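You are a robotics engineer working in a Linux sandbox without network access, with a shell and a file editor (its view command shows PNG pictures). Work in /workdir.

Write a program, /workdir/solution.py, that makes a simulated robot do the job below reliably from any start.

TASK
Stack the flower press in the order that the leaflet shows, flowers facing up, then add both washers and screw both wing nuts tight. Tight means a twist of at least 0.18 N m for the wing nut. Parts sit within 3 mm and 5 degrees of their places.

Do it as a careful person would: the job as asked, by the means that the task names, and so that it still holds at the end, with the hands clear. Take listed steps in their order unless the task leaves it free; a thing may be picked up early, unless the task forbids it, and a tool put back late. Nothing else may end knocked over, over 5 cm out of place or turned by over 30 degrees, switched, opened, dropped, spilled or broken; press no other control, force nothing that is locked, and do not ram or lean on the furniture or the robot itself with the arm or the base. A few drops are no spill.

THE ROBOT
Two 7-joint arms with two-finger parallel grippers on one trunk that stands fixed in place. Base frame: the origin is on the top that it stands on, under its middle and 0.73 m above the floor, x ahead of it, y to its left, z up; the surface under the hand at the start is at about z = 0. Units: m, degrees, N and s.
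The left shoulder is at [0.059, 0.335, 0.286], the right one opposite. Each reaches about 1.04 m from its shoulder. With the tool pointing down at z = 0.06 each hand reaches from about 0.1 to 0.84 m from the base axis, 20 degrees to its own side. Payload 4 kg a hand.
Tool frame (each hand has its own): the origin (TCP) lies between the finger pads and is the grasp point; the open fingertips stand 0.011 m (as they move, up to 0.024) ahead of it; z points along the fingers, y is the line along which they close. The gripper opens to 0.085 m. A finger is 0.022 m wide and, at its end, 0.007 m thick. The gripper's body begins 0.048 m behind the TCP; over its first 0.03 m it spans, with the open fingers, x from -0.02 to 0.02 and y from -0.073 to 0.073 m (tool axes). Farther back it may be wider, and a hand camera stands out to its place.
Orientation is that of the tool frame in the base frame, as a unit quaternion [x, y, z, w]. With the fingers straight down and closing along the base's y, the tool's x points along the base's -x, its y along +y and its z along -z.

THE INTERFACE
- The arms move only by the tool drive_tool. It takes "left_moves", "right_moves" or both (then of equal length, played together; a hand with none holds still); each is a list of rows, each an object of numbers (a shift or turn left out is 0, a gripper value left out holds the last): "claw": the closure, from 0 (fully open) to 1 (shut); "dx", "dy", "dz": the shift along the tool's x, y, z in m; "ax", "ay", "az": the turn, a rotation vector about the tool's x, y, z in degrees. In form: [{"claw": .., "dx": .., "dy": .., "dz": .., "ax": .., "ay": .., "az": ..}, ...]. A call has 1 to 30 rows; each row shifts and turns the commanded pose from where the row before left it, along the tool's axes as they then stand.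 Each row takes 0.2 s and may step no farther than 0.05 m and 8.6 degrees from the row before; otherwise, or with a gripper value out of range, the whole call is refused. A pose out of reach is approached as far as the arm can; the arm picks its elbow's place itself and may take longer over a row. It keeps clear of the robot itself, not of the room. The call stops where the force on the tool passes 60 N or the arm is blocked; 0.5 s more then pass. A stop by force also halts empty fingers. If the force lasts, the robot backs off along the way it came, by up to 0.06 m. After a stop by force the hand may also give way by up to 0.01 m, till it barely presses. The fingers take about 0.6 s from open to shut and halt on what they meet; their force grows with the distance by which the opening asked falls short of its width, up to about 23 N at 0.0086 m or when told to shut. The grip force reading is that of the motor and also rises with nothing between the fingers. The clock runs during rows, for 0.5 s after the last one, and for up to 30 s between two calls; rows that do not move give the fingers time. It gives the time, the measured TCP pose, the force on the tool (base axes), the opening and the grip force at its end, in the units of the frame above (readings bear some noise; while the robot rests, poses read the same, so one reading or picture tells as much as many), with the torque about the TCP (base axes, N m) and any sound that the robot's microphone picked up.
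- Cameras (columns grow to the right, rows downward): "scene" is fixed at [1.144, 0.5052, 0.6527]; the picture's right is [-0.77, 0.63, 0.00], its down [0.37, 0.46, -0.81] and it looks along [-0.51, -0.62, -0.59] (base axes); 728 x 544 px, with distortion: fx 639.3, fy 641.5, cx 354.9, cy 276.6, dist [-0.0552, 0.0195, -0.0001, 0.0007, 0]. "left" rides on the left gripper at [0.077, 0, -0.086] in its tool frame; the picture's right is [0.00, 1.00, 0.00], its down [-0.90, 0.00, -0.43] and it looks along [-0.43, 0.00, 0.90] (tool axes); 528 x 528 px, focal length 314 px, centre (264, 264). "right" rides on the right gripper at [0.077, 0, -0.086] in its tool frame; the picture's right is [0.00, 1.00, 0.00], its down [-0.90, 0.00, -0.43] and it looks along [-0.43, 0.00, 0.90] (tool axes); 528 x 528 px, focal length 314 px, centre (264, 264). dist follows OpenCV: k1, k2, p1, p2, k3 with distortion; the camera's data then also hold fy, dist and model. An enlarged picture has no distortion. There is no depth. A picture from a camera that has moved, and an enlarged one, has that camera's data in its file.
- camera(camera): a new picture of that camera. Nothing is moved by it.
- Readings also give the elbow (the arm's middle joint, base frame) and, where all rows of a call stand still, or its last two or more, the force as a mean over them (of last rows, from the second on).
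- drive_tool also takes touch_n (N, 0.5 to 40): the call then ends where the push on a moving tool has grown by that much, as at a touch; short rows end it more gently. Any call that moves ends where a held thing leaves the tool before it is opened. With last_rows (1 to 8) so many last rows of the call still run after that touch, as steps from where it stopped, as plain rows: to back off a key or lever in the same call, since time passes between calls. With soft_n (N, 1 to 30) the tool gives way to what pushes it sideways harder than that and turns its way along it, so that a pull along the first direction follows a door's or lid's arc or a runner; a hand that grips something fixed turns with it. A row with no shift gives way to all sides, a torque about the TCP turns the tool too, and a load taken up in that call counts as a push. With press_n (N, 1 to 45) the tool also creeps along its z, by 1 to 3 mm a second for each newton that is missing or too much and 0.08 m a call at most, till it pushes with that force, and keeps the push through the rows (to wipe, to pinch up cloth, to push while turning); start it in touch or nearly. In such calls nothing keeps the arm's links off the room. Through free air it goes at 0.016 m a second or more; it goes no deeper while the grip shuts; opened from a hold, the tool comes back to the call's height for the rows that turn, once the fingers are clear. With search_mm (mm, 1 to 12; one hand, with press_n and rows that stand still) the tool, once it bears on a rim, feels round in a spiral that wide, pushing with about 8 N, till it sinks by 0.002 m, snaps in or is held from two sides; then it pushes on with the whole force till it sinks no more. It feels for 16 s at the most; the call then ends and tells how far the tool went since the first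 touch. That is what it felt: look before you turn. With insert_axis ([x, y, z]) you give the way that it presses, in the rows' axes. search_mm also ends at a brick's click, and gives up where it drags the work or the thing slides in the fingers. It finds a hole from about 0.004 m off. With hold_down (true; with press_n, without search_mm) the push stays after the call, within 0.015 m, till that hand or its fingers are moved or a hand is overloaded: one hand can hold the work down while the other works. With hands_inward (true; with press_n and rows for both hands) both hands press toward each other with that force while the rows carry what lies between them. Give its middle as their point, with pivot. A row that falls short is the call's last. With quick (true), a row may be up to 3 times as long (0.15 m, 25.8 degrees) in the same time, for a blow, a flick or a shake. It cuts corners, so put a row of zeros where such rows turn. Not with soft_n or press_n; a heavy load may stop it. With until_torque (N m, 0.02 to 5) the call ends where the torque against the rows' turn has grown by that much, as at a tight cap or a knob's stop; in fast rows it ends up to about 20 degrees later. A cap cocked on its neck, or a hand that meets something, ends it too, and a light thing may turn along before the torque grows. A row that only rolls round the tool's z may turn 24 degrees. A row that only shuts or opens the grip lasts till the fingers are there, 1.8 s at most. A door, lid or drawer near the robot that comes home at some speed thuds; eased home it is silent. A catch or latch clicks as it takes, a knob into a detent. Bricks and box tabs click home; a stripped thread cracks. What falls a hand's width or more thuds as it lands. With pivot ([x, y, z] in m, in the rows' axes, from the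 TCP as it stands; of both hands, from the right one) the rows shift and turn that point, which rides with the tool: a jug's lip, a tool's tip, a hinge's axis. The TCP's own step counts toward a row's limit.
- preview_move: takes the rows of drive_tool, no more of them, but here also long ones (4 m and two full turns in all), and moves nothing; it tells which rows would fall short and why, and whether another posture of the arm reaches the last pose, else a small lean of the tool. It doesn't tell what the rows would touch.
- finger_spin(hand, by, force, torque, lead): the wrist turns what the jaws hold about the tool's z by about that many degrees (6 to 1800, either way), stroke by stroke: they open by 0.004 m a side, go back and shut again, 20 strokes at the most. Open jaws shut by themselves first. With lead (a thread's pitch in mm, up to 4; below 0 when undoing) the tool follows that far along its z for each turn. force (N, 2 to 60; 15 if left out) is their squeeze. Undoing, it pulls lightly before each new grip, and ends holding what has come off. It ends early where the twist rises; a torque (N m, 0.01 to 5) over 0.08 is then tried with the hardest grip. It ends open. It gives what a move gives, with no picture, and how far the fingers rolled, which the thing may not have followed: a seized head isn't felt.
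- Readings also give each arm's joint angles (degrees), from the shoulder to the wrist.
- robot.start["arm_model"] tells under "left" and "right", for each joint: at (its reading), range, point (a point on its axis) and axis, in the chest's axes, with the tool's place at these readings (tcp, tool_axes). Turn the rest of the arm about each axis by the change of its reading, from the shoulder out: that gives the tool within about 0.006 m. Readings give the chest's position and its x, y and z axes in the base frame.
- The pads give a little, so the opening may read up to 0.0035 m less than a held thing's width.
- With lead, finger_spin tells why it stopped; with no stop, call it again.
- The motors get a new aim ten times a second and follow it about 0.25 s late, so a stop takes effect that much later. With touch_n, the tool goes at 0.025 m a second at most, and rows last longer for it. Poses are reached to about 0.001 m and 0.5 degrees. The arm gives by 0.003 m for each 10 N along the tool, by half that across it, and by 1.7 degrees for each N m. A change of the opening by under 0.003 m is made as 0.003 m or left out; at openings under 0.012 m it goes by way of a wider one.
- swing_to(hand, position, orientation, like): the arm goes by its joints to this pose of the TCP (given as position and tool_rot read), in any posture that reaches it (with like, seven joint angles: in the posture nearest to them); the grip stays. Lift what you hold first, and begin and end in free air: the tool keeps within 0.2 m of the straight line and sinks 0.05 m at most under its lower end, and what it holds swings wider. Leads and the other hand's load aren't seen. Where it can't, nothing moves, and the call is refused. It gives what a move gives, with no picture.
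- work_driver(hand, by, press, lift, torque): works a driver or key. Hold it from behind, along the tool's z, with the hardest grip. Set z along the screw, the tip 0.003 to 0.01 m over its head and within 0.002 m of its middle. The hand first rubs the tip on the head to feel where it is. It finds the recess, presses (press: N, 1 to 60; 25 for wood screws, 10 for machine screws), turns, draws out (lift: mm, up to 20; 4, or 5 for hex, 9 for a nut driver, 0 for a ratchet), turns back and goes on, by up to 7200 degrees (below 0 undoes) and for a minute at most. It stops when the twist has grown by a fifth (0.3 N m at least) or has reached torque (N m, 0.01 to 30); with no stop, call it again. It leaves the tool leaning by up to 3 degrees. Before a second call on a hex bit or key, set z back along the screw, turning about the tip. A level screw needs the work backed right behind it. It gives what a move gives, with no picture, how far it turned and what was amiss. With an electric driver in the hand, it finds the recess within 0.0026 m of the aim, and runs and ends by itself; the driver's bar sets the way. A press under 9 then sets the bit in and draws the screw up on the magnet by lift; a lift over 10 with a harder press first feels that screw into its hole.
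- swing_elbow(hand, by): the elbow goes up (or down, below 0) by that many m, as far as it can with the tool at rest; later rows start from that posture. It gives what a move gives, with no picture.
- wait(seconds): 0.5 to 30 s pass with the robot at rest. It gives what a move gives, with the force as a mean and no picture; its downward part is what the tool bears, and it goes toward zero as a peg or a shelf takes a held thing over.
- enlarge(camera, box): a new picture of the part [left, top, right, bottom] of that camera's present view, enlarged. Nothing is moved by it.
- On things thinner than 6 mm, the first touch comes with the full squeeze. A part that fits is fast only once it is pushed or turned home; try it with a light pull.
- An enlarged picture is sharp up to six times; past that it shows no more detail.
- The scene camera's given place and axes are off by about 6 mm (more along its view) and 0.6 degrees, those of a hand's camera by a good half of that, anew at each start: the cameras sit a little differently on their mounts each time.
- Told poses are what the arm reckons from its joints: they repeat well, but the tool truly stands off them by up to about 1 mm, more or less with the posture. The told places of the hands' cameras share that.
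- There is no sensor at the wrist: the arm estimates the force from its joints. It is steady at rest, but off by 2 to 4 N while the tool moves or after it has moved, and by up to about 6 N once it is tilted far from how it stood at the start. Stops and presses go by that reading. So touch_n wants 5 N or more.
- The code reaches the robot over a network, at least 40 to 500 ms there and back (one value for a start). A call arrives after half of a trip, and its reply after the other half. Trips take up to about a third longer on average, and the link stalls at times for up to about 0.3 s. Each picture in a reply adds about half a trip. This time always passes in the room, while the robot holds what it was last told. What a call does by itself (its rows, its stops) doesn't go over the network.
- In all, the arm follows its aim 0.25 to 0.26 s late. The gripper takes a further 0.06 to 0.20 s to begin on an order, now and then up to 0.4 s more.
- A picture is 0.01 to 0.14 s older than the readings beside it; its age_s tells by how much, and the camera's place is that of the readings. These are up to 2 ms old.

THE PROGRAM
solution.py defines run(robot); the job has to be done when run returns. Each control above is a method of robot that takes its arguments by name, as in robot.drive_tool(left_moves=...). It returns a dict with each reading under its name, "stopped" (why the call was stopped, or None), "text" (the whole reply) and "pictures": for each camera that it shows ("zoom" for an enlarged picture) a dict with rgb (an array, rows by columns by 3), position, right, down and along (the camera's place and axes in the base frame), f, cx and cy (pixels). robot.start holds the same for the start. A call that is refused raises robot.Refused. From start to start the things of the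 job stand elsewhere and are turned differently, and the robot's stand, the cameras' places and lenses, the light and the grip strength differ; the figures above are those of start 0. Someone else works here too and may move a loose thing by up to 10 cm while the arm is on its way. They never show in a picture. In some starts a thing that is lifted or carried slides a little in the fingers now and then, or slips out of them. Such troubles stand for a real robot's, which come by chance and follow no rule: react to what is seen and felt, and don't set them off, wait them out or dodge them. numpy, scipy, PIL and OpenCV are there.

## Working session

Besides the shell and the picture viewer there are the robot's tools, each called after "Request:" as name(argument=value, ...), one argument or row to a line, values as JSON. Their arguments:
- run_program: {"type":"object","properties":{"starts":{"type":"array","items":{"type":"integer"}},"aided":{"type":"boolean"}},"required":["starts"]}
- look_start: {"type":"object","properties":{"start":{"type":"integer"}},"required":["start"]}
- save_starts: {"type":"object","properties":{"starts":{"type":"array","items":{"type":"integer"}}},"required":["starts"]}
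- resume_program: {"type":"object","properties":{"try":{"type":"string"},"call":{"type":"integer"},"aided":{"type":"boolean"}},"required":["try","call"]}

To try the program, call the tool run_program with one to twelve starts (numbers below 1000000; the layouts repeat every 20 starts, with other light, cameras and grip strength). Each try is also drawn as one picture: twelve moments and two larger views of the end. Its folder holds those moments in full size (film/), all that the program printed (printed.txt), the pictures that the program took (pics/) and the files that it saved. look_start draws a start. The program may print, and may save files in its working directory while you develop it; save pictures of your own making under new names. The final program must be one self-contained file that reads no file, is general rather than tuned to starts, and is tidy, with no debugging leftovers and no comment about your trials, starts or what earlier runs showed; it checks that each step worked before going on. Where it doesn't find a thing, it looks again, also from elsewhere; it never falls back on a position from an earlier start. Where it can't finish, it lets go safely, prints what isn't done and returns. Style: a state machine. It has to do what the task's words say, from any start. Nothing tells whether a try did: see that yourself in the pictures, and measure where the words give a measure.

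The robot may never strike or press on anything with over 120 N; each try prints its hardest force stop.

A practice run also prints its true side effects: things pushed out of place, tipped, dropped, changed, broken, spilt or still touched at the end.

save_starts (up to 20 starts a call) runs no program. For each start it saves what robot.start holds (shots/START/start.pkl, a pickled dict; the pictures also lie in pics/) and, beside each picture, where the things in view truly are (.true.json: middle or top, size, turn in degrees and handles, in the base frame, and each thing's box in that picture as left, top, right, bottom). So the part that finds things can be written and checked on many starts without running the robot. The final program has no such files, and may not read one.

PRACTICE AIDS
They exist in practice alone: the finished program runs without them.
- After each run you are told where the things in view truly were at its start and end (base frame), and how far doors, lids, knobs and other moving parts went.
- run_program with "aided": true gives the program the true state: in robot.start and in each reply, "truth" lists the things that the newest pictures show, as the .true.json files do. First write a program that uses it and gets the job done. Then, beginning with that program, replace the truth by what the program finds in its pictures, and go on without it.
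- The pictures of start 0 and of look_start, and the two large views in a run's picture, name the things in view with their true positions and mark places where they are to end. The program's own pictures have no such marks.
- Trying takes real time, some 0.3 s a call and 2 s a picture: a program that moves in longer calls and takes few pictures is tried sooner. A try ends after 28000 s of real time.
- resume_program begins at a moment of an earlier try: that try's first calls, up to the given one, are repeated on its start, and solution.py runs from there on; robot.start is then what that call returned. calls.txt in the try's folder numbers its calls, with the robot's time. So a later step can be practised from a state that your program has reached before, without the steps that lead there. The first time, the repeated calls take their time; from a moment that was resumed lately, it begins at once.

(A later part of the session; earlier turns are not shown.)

```bash
cd /workdir; for d in runs/028_start106 runs/029_start118; do echo $d; awk '/^> start_nut/{f=1} f{print}' $d/printed.txt | grep -E "^> (start|hold|check|tight)|nut on bolt|press \[|bolts|bolt \[|stroke|Setback" | cut -c1-130; grep "bolts" $d/printed.txt | tail -1; done; echo; awk '/^> start_nut/{f=1} f{print}' runs/027_start2/printed.txt | grep -E "stroke" | cut -c1-170
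```

```text
runs/028_start106
> start_nut ('nut', 1) t 522.1 n 369 cpu 66
     bolt [-0.53  -0.185]
     nut on the bolt [ 0.088 -0.255 -2.601]
     nut on bolt [0.115 0.194 5.114] 100.554 0.455
     stroke [395.8  64.9  90.9] az -79 F [-3.1, -2.6, 13.1] Tz 0.01 w 13.6  
     stroke [395.8  66.   89.5] az -79 F [-1.8, -1.3, 10.7] Tz 0.08 w 12.4  
     stroke [395.7  67.7  91.1] az -79 F [-2.4, -0.7, 11.5] Tz 0.10 w 12.4  
     stroke [395.7  67.9  91.1] az -79 F [-2.5, 3.4, 13.1] Tz 0.06 w 12.4  
     nut on bolt [-0.119  0.914  3.348] 121.954 1.268
     stroke [395.6  66.6  90.9] az -58 F [-3.2, -2.4, 13.2] Tz 0.09 w 13.6  
     stroke [395.5  66.5  90.5] az -58 F [-2.5, -2.3, 11.2] Tz -0.01 w 13.6  
     stroke [396.3  66.4  89.6] az -58 F [-3.0, -3.0, 11.6] Tz 0.18 w 12.8  
     stroke [395.3  68.   90.6] az -58 F [-4.1, -3.1, 11.8] Tz 0.02 w 12.4  
     nut on bolt [-0.304  1.217  1.702] 143.586 1.361
     stroke [395.9  67.4  90.5] az -37 F [-5.4, -2.5, 13.9] Tz 0.04 w 13.6  
     stroke [395.3  67.9  90.3] az -36 F [-4.0, -2.5, 11.5] Tz 0.23 w 13.6  
     nut on bolt [0.166 0.176 0.886] 147.5 1.466
> hold_press ('nut', 1) t 634.6 n 420 cpu 70
> tighten_nut ('nut', 1) t 654.7 n 429 cpu 72
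     nut on bolt [-0.054  0.026  0.415] 147.488 1.797
> tighten_nut ('nut', 1) t 674.1 n 441 cpu 73
     nut on bolt [-0.255 -0.426  0.165] 148.248 0.568
> tighten_nut ('nut', 1) t 691.2 n 453 cpu 74
     nut on bolt [-0.164 -0.245 -0.37 ] 149.27 0.579
> tighten_nut ('nut', 1) t 707.6 n 465 cpu 75
     nut on bolt [ 0.27   0.248 -0.936] 150.939 1.073
> tighten_nut ('nut', 1) t 723.1 n 477 cpu 76
     nut on bolt [ 0.325  0.795 -1.413] 175.531 1.432
> check_nut ('nut', 1) t 732.2 n 484 cpu 77
     nut on bolt [ 6.619  3.921 -1.548] 171.088 1.044
     press [0.444 0.021 0.063] 127.693
Setback: no nut is in sight.
     bolt [-0.991 -0.285]
> start_nut ('nut', -1) t 906.7 n 555 cpu 123
     bolt [-0.095  0.061]
     nut on the bolt [-0.308 -0.026 -2.902]
     nut on bolt [-0.333 -0.293  5.045] 159.721 0.663
     stroke [483.5 -32.5  90.9] az 160 F [-4.3, 3.2, 11.7] Tz 0.15 w 13.6  
     stroke [484.  -32.8  90.3] az 160 F [-3.6, 3.1, 9.4] Tz 0.01 w 13.6  
     stroke [484.3 -32.7  89.9] az 160 F [-1.7, 1.8, 9.5] Tz 0.06 w 13.6  
     stroke [484.6 -32.9  90.5] az 160 F [-1.9, 3.0, 12.3] Tz 0.00 w 13.3  
     nut on bolt [ 1.55  -0.366  3.511] 167.408 0.706
     stroke [484.4 -31.8  92.2] az 168 F [-3.1, 3.6, 14.3] Tz 0.06 w 13.6  
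     stroke [486.  -33.3  91.1] az 168 F [-3.5, 2.6, 8.3] Tz 0.05 w 13.6  
     stroke [487.  -33.6  91.3] az 168 F [-0.4, 1.7, 9.0] Tz 0.09 w 13.6  
     stroke [486.  -33.4  90.5] az 168 F [-0.4, 1.1, 7.3] Tz 0.08 w 12.4  
     nut on bolt [ 1.113 -1.034  1.521] 8.897 0.931
     stroke [485.3 -34.2  91.1] az -171 F [-4.0, 2.4, 11.6] Tz 0.09 w 13.6  
     nut on bolt [ 0.014 -0.412  1.13 ] 9.545 0.562
> hold_press ('nut', -1) t 1060.1 n 607 cpu 128
> tighten_nut ('nut', -1) t 1080.5 n 615 cpu 129
     nut on bolt [0.181 0.251 1.417] 8.832 1.614
> tighten_nut ('nut', -1) t 1097.5 n 627 cpu 130
     nut on bolt [-0.326 -0.113  0.913] 10.296 0.602
> tighten_nut ('nut', -1) t 1123.8 n 640 cpu 133
     nut on bolt [ 0.194 -0.369  0.38 ] 11.363 0.585
> tighten_nut ('nut', -1) t 1149.0 n 653 cpu 134
     nut on bolt [ 0.053 -0.235 -0.165] 12.607 0.377
> tighten_nut ('nut', -1) t 1174.5 n 666 cpu 136
     nut on bolt [-0.306  0.078 -0.592] 14.253 0.865
> tighten_nut ('nut', -1) t 1191.3 n 678 cpu 137
     nut on bolt [-0.311 -0.157 -1.065] 18.376 1.645
> check_nut ('nut', -1) t 1203.5 n 687 cpu 138
     nut on bolt [-6.632 -3.362 -1.33 ] 148.482 3.601
     press [0.452 0.02  0.062] 118.414
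     nut on bolt [-1.616 -0.123 -0.336] 161.864 0.53
> hold_press ('nut', 1) t 1235.1 n 697 cpu 146
> tighten_nut ('nut', 1) t 1258.6 n 707 cpu 147
     nut on bolt [-0.048 -0.184 -2.297] 160.854 1.424
> check_nut ('nut', 1) t 1270.3 n 714 cpu 148
     nut on bolt [10.48   4.048 -2.   ] 156.268 1.283
     bolts [0.209 0.228] 131.702 134.489
runs/029_start118
> start_nut ('nut', 1) t 561.1 n 420 cpu 65
     bolt [-3.237  1.971]
     nut on the bolt [-0.455 -0.147 -2.801]
     nut on bolt [0.109 0.019 5.381] 151.727 0.319
     stroke [ 465.2 -112.5   90.4] az -28 F [-4.8, 0.7, 12.8] Tz 0.06 w 13.3  
     stroke [ 466.1 -113.    88.9] az -28 F [-3.9, -0.3, 10.4] Tz 0.11 w 12.6  
     stroke [ 465.5 -112.5   90.6] az -28 F [-4.6, -0.9, 15.0] Tz 0.12 w 12.6  
     stroke [ 465.9 -112.9   90.9] az -28 F [-6.6, -1.3, 15.3] Tz -0.01 w 12.6  
     nut on bolt [-1.396 -0.112  4.502] 172.863 1.017
     stroke [ 467.2 -113.5   88.4] az -7 F [-0.9, -1.8, 9.5] Tz 0.06 w 12.9  
     stroke [ 466.4 -113.4   90.7] az -7 F [-2.2, -0.9, 13.0] Tz -0.11 w 12.9  
     stroke [ 466.5 -113.    90.8] az -7 F [-1.6, -1.0, 14.1] Tz -0.08 w 12.9  
     stroke [ 467.2 -113.6   90.5] az -7 F [-3.1, 0.1, 12.9] Tz -0.06 w 12.6  
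     nut on bolt [ 1.519 -0.957  1.646] 13.505 0.944
     stroke [ 468.7 -113.4   89.4] az 14 F [-0.9, 0.9, 8.8] Tz -0.07 w 12.6  
     nut on bolt [2.967 0.65  1.426] 34.272 0.836
     stroke [ 469.1 -113.9   90.4] az -101 F [-5.7, -1.7, 12.4] Tz -0.02 w 13.7  
     nut on bolt [-0.585  0.9    0.603] 80.022 0.948
> hold_press ('nut', 1) t 689.2 n 474 cpu 71
Setback: the fingers did not come down on the lid.
     press [ 0.527 -0.083  0.064] -149.843
     nut on bolt [-0.362  1.394  1.095] 80.711 2.1
> hold_press ('nut', 1) t 735.8 n 494 cpu 79
> tighten_nut ('nut', 1) t 758.1 n 505 cpu 81
     nut on bolt [-0.251 -0.342  0.987] 80.19 1.646
> tighten_nut ('nut', 1) t 775.9 n 517 cpu 82
     nut on bolt [-0.136 -0.902  0.241] 82.832 0.431
> tighten_nut ('nut', 1) t 793.6 n 529 cpu 83
     nut on bolt [-0.782 -0.081 -0.386] 84.297 0.195
> tighten_nut ('nut', 1) t 808.0 n 541 cpu 84
     nut on bolt [-0.301  0.051 -0.903] 85.483 0.13
> tighten_nut ('nut', 1) t 823.5 n 553 cpu 85
     nut on bolt [-0.605 -1.201 -2.885] 88.642 0.448
> tighten_nut ('nut', 1) t 838.8 n 565 cpu 86
     nut on bolt [-0.272 -0.163 -3.044] 91.411 0.733
> check_nut ('nut', 1) t 849.5 n 575 cpu 87
     nut on bolt [-1.486  2.709 -2.021] 58.678 1.343
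     press [ 0.525 -0.085  0.064] -151.616
> start_nut ('nut', -1) t 947.4 n 637 cpu 107
     bolt [-1.023  1.999]
     nut on the bolt [-0.798  0.403 -2.492]
     nut on bolt [0.192 0.715 4.932] 138.481 0.801
     stroke [583.  -50.4  90.3] az -41 F [-3.9, -2.3, 9.9] Tz 0.08 w 13.7  
     stroke [583.8 -50.9  90.2] az -41 F [-3.0, -2.7, 8.6] Tz 0.05 w 13.7  
     stroke [584.3 -51.6  91.4] az -41 F [-4.3, -2.7, 11.7] Tz 0.01 w 13.7  
     stroke [584.4 -51.2  89.8] az -41 F [-1.8, -3.0, 8.9] Tz -0.05 w 12.9  
     nut on bolt [-0.033  0.613  4.357] 158.219 0.699
     stroke [583.8 -50.   90.4] az -22 F [-2.3, -1.9, 10.1] Tz 0.03 w 13.7  
     stroke [584.5 -50.2  91.1] az -22 F [1.5, -1.6, 10.1] Tz 0.08 w 13.7  
     stroke [583.8 -49.6  90.7] az -22 F [-0.7, -1.1, 9.1] Tz -0.06 w 13.7  
     stroke [582.8 -49.5  90.4] az -22 F [-1.8, -1.3, 8.9] Tz 0.03 w 12.6  
     nut on bolt [0.205 0.094 1.646] 178.746 0.354
     stroke [582.6 -48.9  90.6] az -1 F [-5.0, -1.2, 11.4] Tz -0.10 w 13.7  
     nut on bolt [0.586 0.286 1.348] 1.323 0.558
     stroke [582.8 -48.9  89.8] az 1 F [-5.2, -2.3, 10.2] Tz 0.02 w 13.7  
     nut on bolt [0.261 0.134 0.87 ] 2.877 0.653
> hold_press ('nut', -1) t 1067.5 n 691 cpu 112
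> tighten_nut ('nut', -1) t 1082.7 n 700 cpu 113
     nut on bolt [1.232 0.261 0.549] 3.453 1.734
> tighten_nut ('nut', -1) t 1102.0 n 712 cpu 115
     nut on bolt [ 1.361 -0.405  0.135] 3.634 0.268
> tighten_nut ('nut', -1) t 1117.5 n 724 cpu 116
     nut on bolt [ 0.311  0.626 -0.541] 4.307 0.237
> tighten_nut ('nut', -1) t 1132.9 n 736 cpu 117
     nut on bolt [-0.161  0.568 -1.726] 5.844 0.984
> tighten_nut ('nut', -1) t 1147.8 n 748 cpu 118
     nut on bolt [-0.359  0.424 -2.188] 8.195 1.034
> tighten_nut ('nut', -1) t 1163.0 n 760 cpu 119
     nut on bolt [-0.755 -0.208 -3.851] 11.231 1.193
> check_nut ('nut', -1) t 1175.4 n 771 cpu 120
     nut on bolt [ 1.604 -4.119 -3.221] 136.552 1.657
     press [ 0.527 -0.081  0.067] -154.137
     nut on bolt [ 0.415 -1.527 -0.366] 63.894 1.942
> hold_press ('nut', 1) t 1198.0 n 780 cpu 123
> tighten_nut ('nut', 1) t 1218.1 n 791 cpu 124
     nut on bolt [-0.129  0.227 -1.453] 64.047 2.11
> check_nut ('nut', 1) t 1231.2 n 800 cpu 125
     nut on bolt [-1.861  2.556 -2.66 ] 54.888 1.483
     press [ 0.527 -0.081  0.068] -155.328
     nut on bolt [ 0.862 -0.967 -0.917] 136.081 1.723
     nut on bolt [-0.586  1.17  -0.905] 55.637 1.594
     bolts [-1.169 -0.28 ] 132.277 -134.768

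     stroke [ 349.  -185.8   90.7] az 150 F [-2.7, 2.2, 11.1] Tz 0.04 w 13.6 [([0.415, -0.177, 0.041], -172.0), ([0.35, -0.186, 0.08], 152.0)] 
     stroke [ 349.5 -185.8   90.3] az 150 F [-0.8, 4.5, 10.3] Tz 0.04 w 13.3 [([0.415, -0.177, 0.041], -172.0), ([0.35, -0.186, 0.079], -24.0)] 
     stroke [ 349.3 -186.3   90.4] az 150 F [-2.8, 4.3, 10.9] Tz 0.02 w 12.2 [([0.415, -0.177, 0.041], -172.0), ([0.35, -0.187, 0.079], 171.0)] 
     stroke [ 349.9 -186.5   91.1] az 150 F [0.0, 3.6, 11.0] Tz 0.07 w 12.2 [([0.416, -0.177, 0.041], -172.0), ([0.35, -0.187, 0.078], -8.0)] 
     stroke [ 349.6 -187.    91.2] az 172 F [-3.9, 2.6, 12.3] Tz 0.15 w 13.6 [([0.415, -0.177, 0.041], -172.0), ([0.35, -0.187, 0.078], 172.0)] 
     stroke [ 349.7 -186.9   91.3] az 172 F [-1.9, 1.6, 9.3] Tz 0.02 w 13.6 [([0.415, -0.177, 0.041], -172.0), ([0.35, -0.187, 0.077], -6.0)] 
     stroke [ 349.2 -186.7   91.2] az 171 F [-3.0, 1.5, 9.8] Tz 0.02 w 13.6 [([0.415, -0.177, 0.041], -172.0), ([0.35, -0.187, 0.077], 175.0)] 
     stroke [ 348.7 -186.3   91.4] az 171 F [-2.8, 1.6, 12.7] Tz 0.08 w 13.6 [([0.415, -0.177, 0.041], -172.0), ([0.35, -0.187, 0.076], -2.0)] 
     stroke [ 349.5 -186.9   91.2] az 177 F [-1.0, 2.6, 11.6] Tz -0.08 w 13.6 [([0.415, -0.177, 0.041], -172.0), ([0.35, -0.187, 0.076], 179.0)] 
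```

```bash
cd /workdir; wc -l dev/*.py; cat build.sh; cat dev/dbg.py; cat dev/ed.py; cat lg.sh
```

```text
     2 dev/_emb.py
    39 dev/base.py
    15 dev/cheap.py
    74 dev/dbg.py
    25 dev/e1.py
    33 dev/e2.py
    35 dev/e3.py
    15 dev/e4.py
    49 dev/e5.py
    37 dev/e6.py
    20 dev/e7.py
    16 dev/e8.py
    26 dev/e9.py
     3 dev/ed.py
    20 dev/geo.py
    42 dev/lib.py
   131 dev/p1_geometry.py
   262 dev/p2_vision.py
   492 dev/p3_parts.py
   448 dev/p4_arm.py
  1033 dev/p5_job.py
  2817 total
#!/bin/sh
cd /workdir; cat dev/p[0-9]*.py "$@" > solution.py; python3 -m py_compile solution.py
# dev only
import pickle,time
np.set_printoptions(precision=4,suppress=True,linewidth=200)
def rep(a,tag=''):
    p=a.pose
    print('    ',tag,a.side[0],'p',(p[:3]*1000).round(1),p[3:].round(1),'err',((a.frame-a.aim)[:3,3]*1000).round(1),'F',a.read('ft_force'),'w',a.opening,(a.reading['stopped'] or '')[:90],a.reading.get('sound') or '',flush=True)
def note(*a): print('    ',*[np.round(x,3) if isinstance(x,(float,np.floating,np.ndarray)) else x for x in a],flush=True)
def note_state(job,state):
    if state.__name__!='next_step': print('>',state.__name__,job.steps[job.done] if job.done<len(job.steps) else '','t',getattr(job.robot,'clock',0),'n',getattr(job.robot,'n',0),'cpu %.0f'%time.process_time(),flush=True)
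def slip_text(a,b):
    s=invert(a)@b
    return '%s %s'%((s[:3,3]*1000).round(1),np.degrees(cv2.Rodrigues(s[:3,:3])[0].ravel()).round(1))
def stock_text(found): return ' | '.join('%s %.0f,%.0f,%.1f y%.0f t%.0f s%.2f%s'%(p.kind,*(p.centre*1000),p.yaw,tilt_of(p.frame),p.score,' under '+p.under if p.under else '') for p in found)
def posture_text(a):
    q=np.array(a.read('joint angles')); S=np.arange(-90,91,2.)
    s=S[np.argmin([np.linalg.norm(a.posture(a.pose,x)[1]-a.read('elbow')) for x in S])]
    return 'q %s %s swivel %d %s'%(a.side[0],q.round().astype(int).tolist(),s,slip_text(a.aim,a.frame))
def stroke_text(a):
    T=[(t['centre'],t['yaw']) for t in a.reading.get('truth') or [] if ('nut' in t['name'] and t['centre'][2]>0.04 and gap(t['centre'],a.pose)<0.03) or 'base' in t['name']]
    return '%s az %.0f F %s Tz %.2f w %.1f %s %s'%((a.pose[:3]*1000).round(1),a.pose[3],a.read('ft_force'),a.read('torque')[2],a.opening*1000,T or '',a.reading.get('sound') or '')
_n=[0]; _shown=[]
def show(views,pts,frame,support=None): _shown[:]=[views,pts,frame,support]
def save_shown(name):
    views,pts,frame,support=_shown; ims=[]
    for v in views:
        im=np.clip(v.rgb*(0.6+0.4*v.clear[...,None]),0,255).astype(np.uint8)[:,:,::-1].copy()
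        for i,u in enumerate(v.project(apply(frame,pts))):
            s=1 if support is None else support[i]
            if abs(u).max()<5000: cv2.circle(im,(int((u[0]-.5)*16),int((u[1]-.5)*16)),16,(0,255,0) if s==1 else (0,0,255) if s==0 else (255,0,0),-1,cv2.LINE_AA,4)
        ims.append(im)
    cv2.imwrite(name,np.hstack(ims))
def truth_survey(job,truth):
    job.loose=[]
    for t in truth:
        n=t['name']; c=np.array(t['centre'])
        if 'leaflet' in n: job.room.leaflet=level_frame(at_height(c,0)+0.0965*heading(t['yaw']-90),t['yaw'])
        elif n=='press base': job.room.press=level_frame(at_height(c,BOARD_Z),t['yaw'])
        elif n=='washer': job.loose.append(Part('washer',level_frame(at_height(c,0.0166),0.)))
        elif n=='wing nut': job.loose.append(Part('nut',level_frame(at_height(c,BOARD_Z),t['yaw']-90)@NUT_LYING))
        else:
            k='spacer' if 'spacer' in n else 'lid' if 'lid' in n else n.split()[0]
            job.loose.append(Part(k,level_frame(at_height(c,t['foot_top_z'][0]+THICKNESS[k]),t['yaw'])))
    job.plan_steps(['spacer','fern','spacer','poppy','spacer','marigold','spacer','lavender','spacer','lid'])
def dump(job):
    if not hasattr(job.robot,'n'): return ''
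    st={k:v for k,v in job.__dict__.items() if k not in('arms','room','robot','overview','arm','to_calibrate','loose','random')}
    st['loose']=[(p.kind,p.frame,p.score,p.under) for p in job.loose]
    arms=[{k:v for k,v in a.__dict__.items() if k not in('room','robot','lens','load')} for a in job.arms]
    for a in arms: a['reading']={k:v for k,v in a['reading'].items() if k not in('pictures','text','truth','arm_model')}
    lens=[{k:v for k,v in a.lens.__dict__.items() if k not in('rgb','clear')} for a in job.arms]
    name='job%d.pkl'%job.robot.n
    pickle.dump((st,arms,job.room.__dict__,lens,job.arms.index(job.arm)),open(name,'wb'))
    return name
def restore(robot,name):
    st,arms,room,lens,active=pickle.load(open(name,'rb'))
    job=Job.__new__(Job); job.misses=0; job.tight_at={}; job.__dict__.update(st); job.robot=robot; job.room=Room(); job.room.__dict__.update(room); job.room.holder=None
    job.loose=[Part(*p) for p in st['loose']]; job.arms=[]; job.to_calibrate=[]; job.random=np.random.default_rng(0)
    for d,l in zip(arms,lens):
        a=Arm.__new__(Arm); a.gains=1.0; a.__dict__.update(d); a.robot=robot; a.room=job.room; a.load=None; job.arms.append(a)
        a.lens=View.__new__(View); a.lens.__dict__.update(l)
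    job.arm=job.arms[active]
    return job
class Counted:
    def __init__(s,r,n=0): s.r=r; s.n=n; s.start=r.start; s.Refused=r.Refused; s.clock=0
    def __getattr__(s,k):
        f=getattr(s.r,k)
        def g(**kw):
            s.n+=1; t=time.time(); c=s.clock; s.last=f(**kw); s.clock=s.last.get('clock',s.clock)
            with open('times.txt','a') as o: o.write('%d %s sim %.1f real %.1f\n'%(s.n,k,s.clock-c,time.time()-t))
            if s.last.get('sound'): print('     SOUND',s.last['sound'])
            return s.last
        return g
def run(robot):
    job=Job(Counted(robot)); job.run(job.next_step)
def sub(f,a,b,n=1):
    s=open(f).read(); assert s.count(a)>=1,(f,a); assert n==0 or s.count(a)==n,(f,a,s.count(a)); open(f,'w').write(s.replace(a,b))
p1,p2,p3,p4,p5=['dev/p1_geometry.py','dev/p2_vision.py','dev/p3_parts.py','dev/p4_arm.py','dev/p5_job.py']
#!/bin/sh
cut -c1-170 runs/$1*/printed.txt | grep -v "^     q " | grep -v "stroke \[" | grep -v "holder \[" | grep -v "^     bear" | grep -v "^     stop"
```

```bash
cd /workdir; cat dev/p4_arm.py
```

```text
# ---------------------------------------------------------------- the arms
#
# A pose is (x, y, z, azimuth, lean). The fingers always close along a level line. The
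# azimuth is the side on which the hand's camera stands; a positive lean tips the fingers
# toward that side, which brings the camera on top.

CARRY_Z = 0.116
HIGH_Z = 0.37
FULL_OPENING = 0.085
ARM_REACH = 0.716
JOINT_MARGIN = np.array([10, 10, 10, 6, 10, 6, 14])
ELBOW_SWIVEL = 15.0
LINK_RADIUS = 0.062
ARM_STIFFNESS = np.array([5000.0, 5000.0, 3000.0])


def hand_spheres(opening):
    """Spheres (x, y, z, radius) in the tool frame: two for the fingertips, then hand, camera and wrist."""
    pairs = [(0, opening / 2 + 0.003, 0.010, 0.012), (0, 0.012 + 0.39 * opening, -0.035, 0.020),
             (0, 0.041 + 0.13 * opening, -0.065, 0.022), (0.06, 0.028, -0.14, 0.030)]
    single = [(0, 0, -0.105, 0.043), (0, 0, -0.15, 0.045), (0, 0, -0.2, 0.045), (0, 0, -0.25, 0.046),
              (0, 0, -0.31, 0.052), (-0.035, 0, -0.092, 0.024), (0.08, 0, -0.095, 0.024)]
    return np.array([(x, side * y, z, r) for x, y, z, r in pairs for side in (1, -1)] + single)


def tool_axes(azimuth, lean):
    side, a = heading(np.asarray(azimuth, float)), np.radians(np.asarray(lean, float))[..., None]
    x, z = side * np.cos(a) + UP * np.sin(a), side * np.sin(a) - UP * np.cos(a)
    return np.stack([x, np.cross(z, x), z], axis=-1)


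def tool_frame(pose):
    return rigid(tool_axes(pose[3], pose[4]), pose[:3])


def pose_of(frame):
    azimuth = bearing(np.cross(UP, frame[:3, 1]))
    return np.array([*frame[:3, 3], azimuth, np.degrees(np.arctan2(frame[:3, 2] @ heading(azimuth), -frame[2, 2]))])


def pose_with(point_in_tool, place, azimuth, lean=0.0):
    """The pose that brings a point of the tool frame to a place."""
    return np.array([*(place - tool_axes(azimuth, lean) @ point_in_tool), azimuth, lean])


def moved(pose, shift):
    return pose + np.array([*shift, 0.0, 0.0])


def raised(pose, z):
    return moved(pose, UP * (z - pose[2]))


def between(waypoints, stride=0.047, turn=8.3):
    """Poses at even steps along straight lines through the waypoints."""
    poses = [waypoints[0]]
    for a, b in zip(waypoints, waypoints[1:]):
        count = np.ceil(max(np.linalg.norm((b - a)[:3]) / stride, np.linalg.norm((b - a)[3:]) / turn, 1))
        poses += list(np.linspace(a, b, int(count) + 1)[1:])
    return np.array(poses)


def elbow_room(bodies, other):
    """How well bodies of one arm stay off a body of the other, on the scale of Arm.ease."""
    distances = np.linalg.norm(bodies[0][:, :, None] - other[0][0], axis=-1) - bodies[1][:, None] - other[1]
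    return (distances.min((1, 2)) - 0.012) / 0.03


@dataclass
class Load:
    """A part in a hand: the part as it lay, and its frame in the tool frame."""
    part: Part
    frame: np.ndarray


class Room:
    """What the arms have to keep clear of. The holder is the arm that holds the press down, if one does."""

    def __init__(self):
        self.board = self.leaflet = self.press = self.holder = None
        self.stack_top = BOARD_Z + THICKNESS["base"]
        self.post_radius, self.post_top = BOLT_RADIUS, BOLT_TOP_Z

    def on_press(self, z, turn=0.0):
        """A level frame over the middle of the press."""
        return self.press @ level_frame(UP * (z - BOARD_Z), turn)

    def press_bodies(self):
        """Corners of the stack and of the two bolts with what sits on them."""
        stack = box_corners(*np.outer(PLATE_SIZE, (0.5, -0.5)), (BOARD_Z, self.stack_top))
        post = np.vstack([ring(self.post_radius, 12, z)[0] for z in (self.stack_top, self.post_top)])
        return [apply(self.on_press(0.0), body) for body in (stack, post + (HOLE_X, 0, 0), post - (HOLE_X, 0, 0))]

    def floor_under(self, point):
        """Height of the stack, the board or the table, whichever is next below a point."""
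        if self.press is not None and point[2] > self.stack_top and self.to_press(at_height(point, BOARD_Z)) == 0:
            return self.stack_top
        return BOARD_Z if board_margin(self.board, point) > 0 else 0.001

    def to_press(self, points):
        x, y, z = np.moveaxis(np.abs(apply(invert(self.on_press(0.0)), points)), -1, 0)
        stack = np.maximum([x - PLATE_SIZE[0] / 2, y - PLATE_SIZE[1] / 2, z - self.stack_top], 0.0)
        post = np.maximum([np.hypot(x - HOLE_X, y) - self.post_radius, z - self.post_top], 0.0)
        return np.minimum(np.linalg.norm(stack, axis=0), np.linalg.norm(post, axis=0))

    def to_leaflet(self, points):
        if self.leaflet is None:
            return np.ones(points.shape[:-1])
        x, y, z = np.moveaxis(apply(invert(self.leaflet), points), -1, 0)
        face, top = z * np.cos(LEAFLET_SLOPE) - y * np.sin(LEAFLET_SLOPE), LEAFLET_SIZE[1] * np.sin(LEAFLET_SLOPE)
        return np.max([face, z - top, np.abs(x) - LEAFLET_SIZE[0] / 2, y - 0.2], axis=0)

    def to_work(self, points):
        """Distance to the board with its parts, the press, and whatever lies beyond the board's ends."""
        floor = np.full(points.shape[:-1], RAIL_Z + 0.004)
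        if self.board is not None:
            along = np.abs(apply(invert(self.board), points)[..., 0])
            floor += np.clip(2 * (along - BOARD_SIZE[0] / 2), 0.0, 0.1)
        above = points[..., 2] - floor
        return above if self.press is None else np.minimum(above, self.to_press(points))


class Arm:
    """One arm with its gripper and camera."""

    def __init__(self, robot, side, room):
        self.robot, self.side, self.room = robot, side, room
        self.reading = robot.start
        self.outward = 1.0 if side == "left" else -1.0
        model, chest = robot.start["arm_model"][side], np.array(robot.start["chest position"])
        self.shoulder, elbow, wrist = np.array(model["point"])[[1, 3, 5]] + chest
        tcp, axes = model["tcp"] + chest, np.array(model["tool_axes"]).T
        self.lengths = np.linalg.norm([elbow - self.shoulder, wrist - elbow, tcp - wrist], axis=1)
        self.limits = np.array(model["range"], float)
        self.aim = self.frame
        self.lens = View(robot.start["pictures"][side])
        self.camera_in_tool = invert(rigid(axes, self.frame[:3, 3])) @ self.lens.told
        self.mount = self.load = None
        self.gains = 1.0
        self.parked = False

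    # -- readings

    def read(self, name):
        return self.reading[f"{self.side}_{name}"]

    @property
    def frame(self):
        return rigid(Rotation.from_quat(self.read("tool_rot")).as_matrix(), self.read("position"))

    @property
    def pose(self):
        return pose_of(self.frame)

    @property
    def opening(self):
        return self.read("gripper_width")

    # -- reach

    def _joint_angles(self, elbow, wrist, axes):
        """The turn about each joint's axis, from the axis before it to the one after it."""
        upper, fore, hand = unit(elbow - self.shoulder), unit(wrist - elbow), axes[..., 2]
        up = np.broadcast_to(UP, upper.shape)
        chain = np.stack([np.broadcast_to(heading(0.0), upper.shape), up, unit(np.cross(up, upper)), upper,
                          unit(np.cross(upper, fore)), fore, unit(np.cross(fore, hand)), hand, axes[..., 0]], axis=-2)
        before, axis, after = chain[..., :-2, :], chain[..., 1:-1, :], chain[..., 2:, :]
        turns = np.degrees(np.arctan2((np.cross(before, after) * axis).sum(-1), (before * after).sum(-1)))
        out = self.outward
        return wrap(turns * [-out, 1, out, 1, out, 1, out] + [90 * out, 0, 0, 0, 0, 0, -90 * out])

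    def posture(self, poses, swivel=ELBOW_SWIVEL):
        """Joint angles, elbow and wrist for poses, with the elbow swung outward by `swivel`."""
        axes = tool_axes(poses[..., 3], poses[..., 4])
        wrist = poses[..., :3] - self.lengths[2] * axes[..., 2]
        span = np.linalg.norm(wrist - self.shoulder, axis=-1, keepdims=True)
        line = (wrist - self.shoulder) / span
        ahead = (self.lengths[0] ** 2 - self.lengths[1] ** 2 + span ** 2) / (2 * span)
        top = unit(UP - line[..., 2:] * line)
        sideways = top * np.cos(np.radians(swivel)) + self.outward * np.cross(top, line) * np.sin(np.radians(swivel))
        elbow = self.shoulder + ahead * line + np.sqrt(np.maximum(self.lengths[0] ** 2 - ahead ** 2, 1e-6)) * sideways
        return self._joint_angles(elbow, wrist, axes), elbow, wrist

    def body(self, poses, opening, elbow=None):
        """Spheres around the hand and the links for each pose: their centres and their radii."""
        _, planned_elbow, wrist = self.posture(poses)
        elbow = planned_elbow if elbow is None else np.broadcast_to(elbow, wrist.shape)
        spheres = hand_spheres(opening)
        hand = poses[:, None, :3] + np.einsum("nij,kj->nki", tool_axes(poses[:, 3], poses[:, 4]), spheres[:, :3])
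        links = np.stack([a + t * (b - a) for a, b in ((self.shoulder, elbow), (elbow, wrist))
                          for t in np.linspace(0.25, 1, 6)], axis=1)
        return np.concatenate([hand, links], axis=1), np.concatenate([spheres[:, 3], np.full(links.shape[1], LINK_RADIUS)])

    def ease(self, poses, opening=FULL_OPENING):
        """How comfortably the arm takes each pose: below 0 it cannot, from 1 on it has room to spare."""
        poses = np.atleast_2d(poses)
        joints, elbow, wrist = self.posture(poses)
        forward = (unit(elbow - self.shoulder) * unit((wrist - self.shoulder) * (1, 1, 0))).sum(-1)
        slack = np.minimum(joints - self.limits[:, 0], self.limits[:, 1] - joints) - JOINT_MARGIN
        centres, radii = self.body(poses, opening)
        margins = [slack.min(-1) / 20, (np.abs(joints[:, 5]) - 18) / 20, (forward - 0.05) / 0.2,
                   (ARM_REACH - np.linalg.norm(wrist - self.shoulder, axis=-1)) / 0.03,
                   ((self.room.to_work(centres) - radii)[:, 2:].min(-1) - 0.002) / 0.012,
                   ((self.room.to_leaflet(centres) - radii).min(-1) - 0.004) / 0.025]
        holder = self.room.holder
        if holder not in (None, self):
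            margins.append(elbow_room((centres, radii), holder.body(holder.pose[None], 0.0, holder.read("elbow"))))
        return np.min(margins, axis=0)

    def is_twisted(self):
        """Whether the arm has drifted far from the posture that the plans assume."""
        joints = self.read("joint angles")
        elbow = self.posture(self.pose)[1]
        return joints[1] < 0 or np.abs(joints[:5]).max() > 150 or np.linalg.norm(elbow - self.read("elbow")) > 0.2

    def _ways(self, start, end):
        """Lists of waypoints worth trying between two poses; they keep a comfortable distance from the shoulder."""
        def via(z, share_of_way, share_of_turn):
            outward = at_height(start + share_of_way * (end - start), 0.0) - at_height(self.shoulder, 0.0)
            place = self.shoulder + unit(outward) * np.clip(np.linalg.norm(outward), 0.42, 0.66 if z < HIGH_Z else 0.57)
            return np.array([*place[:2], z, start[3] + share_of_turn * (end - start)[3], 0.0])

        yield []
        for z in (0.2, HIGH_Z):
            above_start, above_end = ([raised(pose, max(z, pose[2]))] for pose in (start, end))
            vias = [[via(z, *shares)] for shares in itertools.product((0.5, 0.2, 0.8, 0, 1), (0.5, 0, 1))]
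            arcs = [[via(z, share, np.clip(share + lead, 0, 1)) for share in (0.0, 0.35, 0.65, 1.0)] for lead in (0, 0.5, -0.5)]
            for way in vias + arcs + [arc[1:3] for arc in arcs]:
                yield from (way, way + above_end, above_start + way)

    def route(self, start, goal):
        """Waypoints from one raised pose to another that keep within the joints' ranges and well clear of things."""
        least = min(0.0, *self.ease([start, goal])) - 0.15
        turn = wrap(goal[3] - start[3])
        best, best_cost = None, np.inf
        for azimuth in start[3] + np.array([turn, turn - np.copysign(360, turn)]):
            end = np.array([*goal[:3], azimuth, goal[4]])
            for way in self._ways(start, end):
                poses = between([start, *way, end])
                if len(poses) >= best_cost:
                    continue
                ease = self.ease(poses)
                sweep = (self.room.to_leaflet(poses[:, :3]) - 0.075) / 0.04
                from_ends = np.minimum(np.arange(len(poses)), np.arange(len(poses))[::-1])
                comfort = np.minimum(ease + 0.15 * from_ends * (from_ends < 4), 1.0)
                cost = len(poses) + 10 * (1 - comfort.min()) + 40 * np.maximum(1 - sweep, 0).max()
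                if ease.min() >= least and sweep.min() >= min(0.0, sweep[0], sweep[-1]) - 0.1 and cost < best_cost:
                    best, best_cost = [*way, end], cost
        if best is None:
            raise Setback(f"no clear way for the {self.side} arm")
        return best

    # -- motion: rows_* give rows and carry the aim along, play runs them

    def rows_to(self, *waypoints, stride=0.047):
        start = pose_of(self.aim)
        start[3] = waypoints[0][3] + wrap(start[3] - waypoints[0][3])
        rows = []
        for pose in between([start, *waypoints], stride)[1:]:
            step = invert(self.aim) @ tool_frame(pose)
            shift, turn = step[:3, 3].round(4), Rotation.from_matrix(step[:3, :3]).as_rotvec(degrees=True).round(1)
            rows.append(dict(zip(("dx", "dy", "dz", "ax", "ay", "az"), [*shift.tolist(), *turn.tolist()])))
            self.aim = self.aim @ nudge([*shift, *np.radians(turn)])
        return rows

    def rows_roll(self, angle, step=22.5):
        """A turn about the tool's own axis, clockwise as seen from the wrist."""
        count = max(int(np.ceil(abs(angle) / step - 1e-6)), 1)
        self.aim = self.aim @ level_frame(0 * UP, angle)
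        return count * [{"az": float(angle / count)}]

    def rows_advance(self, distance):
        self.aim = self.aim @ level_frame(distance * UP, 0.0)
        return [{"dz": float(distance)}]

    def rows_relax(self):
        """Take any push off the tool."""
        return self.rows_to(np.array([*self.pose[:3], *pose_of(self.aim)[3:]]))

    @staticmethod
    def rows_open(*openings):
        return [{"claw": float(np.clip(1 - opening / FULL_OPENING, 0, 1))} for opening in openings]

    def play(self, rows, **options):
        """Run rows; True if they all ran."""
        for first in range(0, len(rows), 30):
            try:
                self.reading = self.robot.drive_tool(**{f"{self.side}_moves": rows[first:first + 30]}, **options)
            except self.robot.Refused as refusal:
                self.aim = self.frame
                raise Setback(f"a move was refused: {refusal}") from refusal
            stop = self.reading["stopped"] or ""
            if stop:
                rep(self, 'stop')
                self.aim = self.frame
            if self.load and (self.opening < 0.0015 or "left the tool" in stop):
                kind, self.load = self.load.part.kind, None
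                raise Setback(f"the {kind} slipped out of the fingers")
            if stop:
                return False
        return True

    def move(self, pose, stride=0.04, **options):
        """Go straight to a pose nearby; True unless a touch ended the move."""
        self.parked = False
        done = self.play(self.rows_to(pose, stride=stride), **options)
        if np.linalg.norm(self.frame[:3, 3] - self.aim[:3, 3]) > 0.012:
            self.aim = self.frame
            raise Setback(f"the {self.side} arm fell short")
        return done

    def rise(self, z=CARRY_Z):
        pose = pose_of(self.aim)
        if pose[2] < z - 0.004:
            self.move(raised(pose, z))

    def close_in(self, pose, heights=(0.010, 0.004, 0.0)):
        """Come down to a pose in steps, taking out what the joints' friction leaves over; gives the pose aimed at."""
        trim = np.zeros(5)
        for height in (*heights, 0.0, 0.0):
            goal = moved(pose, height * UP)
            self.move(goal + trim)
            miss = goal - self.pose
            miss[3] = wrap(miss[3])
            if height == 0 and np.linalg.norm(miss[:2]) < 0.00045:
                break
            trim += 0.8 * miss
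        return pose_of(self.aim)

    def travel(self, goal, opening=None):
        """Go to a raised pose by a clear way; the fingers may be set to an opening meanwhile."""
        self.rise()
        self.parked = False
        start = pose_of(self.aim)
        rows = self.rows_to(start, *self.route(start, goal))[1:]
        if opening is not None:
            rows = [{**rows[0], **self.rows_open(opening)[0]}, *rows[1:], *(3 - len(rows)) * [{}]]
        self.play(rows)
        miss = invert(tool_frame(goal)) @ self.frame
        note(posture_text(self))
        if np.linalg.norm(miss[:3, 3]) > 0.006 or Rotation.from_matrix(miss[:3, :3]).magnitude() > 0.04:
            note('SHORT', goal, self.pose, self.reading['text'][:700])
            self.aim = self.frame
            raise Setback(f"the {self.side} arm fell short")
        self._take_out_drift()

    def _take_out_drift(self):
        """Rows are relative, so over a long way the aim drifts from the robot's: by whatever exceeds the joints' slack."""
        miss = invert(self.aim) @ self.frame
        parts = (miss[:3, 3], 0.0008), (Rotation.from_matrix(miss[:3, :3]).as_rotvec(), np.radians(0.35))
        self.aim = self.aim @ nudge(np.concatenate([unit(part) * max(np.linalg.norm(part) - slack, 0.0) for part, slack in parts]))

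    def park(self, swing=False):
        """Wait high up at the robot's side, in the posture that the plans assume."""
        if self.parked:
            return
        spot = at_height(self.shoulder + 0.43 * heading(42 * self.outward), HIGH_Z)
        poses = np.array([(*spot, azimuth, 0.0) for azimuth in range(0, 360, 10)])
        pose = poses[np.abs(self.posture(poses)[0][:, 6] - np.clip(self.read("joint angles")[6], -80, 80)).argmin()]
        joints = self.posture(pose)[0]
        try:
            self.move(raised(self.pose, HIGH_Z)) if swing else self.travel(pose)
        except Setback:
            if self.pose[2] < HIGH_Z - 0.04:
                raise
        if np.abs(joints - self.read("joint angles")).max() > 45 or gap(self.pose, spot) > 0.02:
            quaternion = Rotation.from_matrix(tool_axes(*pose[3:])).as_quat()
            self.reading = self.robot.swing_to(hand=self.side, position=spot.tolist(), orientation=quaternion.tolist(),
                                               like=joints.tolist())
            self.aim = tool_frame(pose)
        self.parked = True

    def bear_down(self, force, tare):
        """Press straight down with about this force and give way sideways, until rows_relax ends it."""
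        for _ in range(8):
            excess = self.read("ft_force") - tare - force * UP
            if np.abs(excess).max() < 3.5:
                break
            self.play(self.rows_to(moved(pose_of(self.aim), np.clip(excess / ARM_STIFFNESS, -0.003, 0.003))))
            note('bear', (self.aim - self.frame)[:3, 3] * 1000, self.read("ft_force"), self.pose)

    def feel_for_hole(self):
        """Push the load lightly straight down and feel round until it sinks; then take the push off."""
        self.play([{}], press_n=6, search_mm=2.5, insert_axis=(-self.frame[2, :3]).tolist())
        self.aim = self.frame
        self.move(moved(self.pose, 0.002 * UP))

    # -- the fingers

    def grasp(self, part, least, most):
        """Shut the fingers on a part and check its width."""
        self.play(self.rows_open(0.0))
        rep(self, 'grasp')
        if not least < self.opening < most:
            raise Setback(f"the fingers missed the {part.kind}")
        self.load = Load(part, invert(self.frame) @ part.frame)

    def lift(self):
        """Raise the load gently and straight up, higher if it hangs aslant."""
        pose, part = pose_of(self.aim), self.load.part
        dip = max(part.centre[2] - part.corners()[:, 2].min() - 0.015, 0.0)
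        self.play(self.rows_to(moved(pose, 0.01 * UP), stride=0.005)
                  + self.rows_to(raised(pose, max(pose[2] + 0.03, CARRY_Z + dip)), stride=0.04))

    def release(self, opening, z):
        """Take any push off, open the fingers and draw back up to a height."""
        self.load = None
        rows = self.rows_relax() if self.pose[2] > self.aim[2, 3] + 0.002 else []
        self.play(rows + self.rows_open(opening))
        self.rise(z)

    # -- the camera

    def _view(self, picture):
        view = View(picture, self.mount, self.gains)
        view.tool = view.told @ invert(self.camera_in_tool)
        inner, tip = self.opening / 2, fingertip_reach(self.opening)
        bodies = [box_corners((-0.022, 0.022), (-0.05, 0.05), (-0.07, -0.046))]
        for side in (1, -1):
            bodies.append(box_corners((-0.013, 0.013), side * np.array([inner - 0.0015, inner + 0.012]), (-0.02, tip + 0.002)))
            bodies.append(np.vstack([box_corners((-0.02, 0.02), side * np.array([inner - 0.002, inner + 0.028]), [tip - 0.03]),
                                     box_corners((-0.02, 0.02), side * np.array([min(inner, 0.015), 0.08]), [-0.06])]))
        return view.without(*[apply(view.tool, corners) for corners in bodies])

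    def look(self):
        """A new picture. Until the camera is calibrated, the board in each one tells its colour cast."""
        picture = self.robot.camera(camera=self.side)["pictures"][self.side]
        if self.mount is None and self.room.board is not None:
            self.gains = self.gains * colour_gains(self._view(picture), self.room.board)
        return self._view(picture)

    def look_closely(self, points, margin):
        """An enlarged picture of the part of the view around these points."""
        self.lens.told = self.frame @ self.camera_in_tool
        box = box_around(self.lens, points, margin)
        return self._view(self.robot.enlarge(camera=self.side, box=box)["pictures"]["zoom"])


def box_around(view, points, margin):
    points = np.atleast_2d(points)
    pixels = view.project(points)
    low, high = pixels.min(0), pixels.max(0)
    half = (high - low) / 2 + margin * view.pixels_per_metre(points.mean(0))
    half = np.clip((half / view.size).max(), 1 / 12, 0.5) * view.size
    centre = np.clip((low + high) / 2, half, view.size - half)
    return [int(round(n)) for n in (*(centre - half), *(centre + half))]
```

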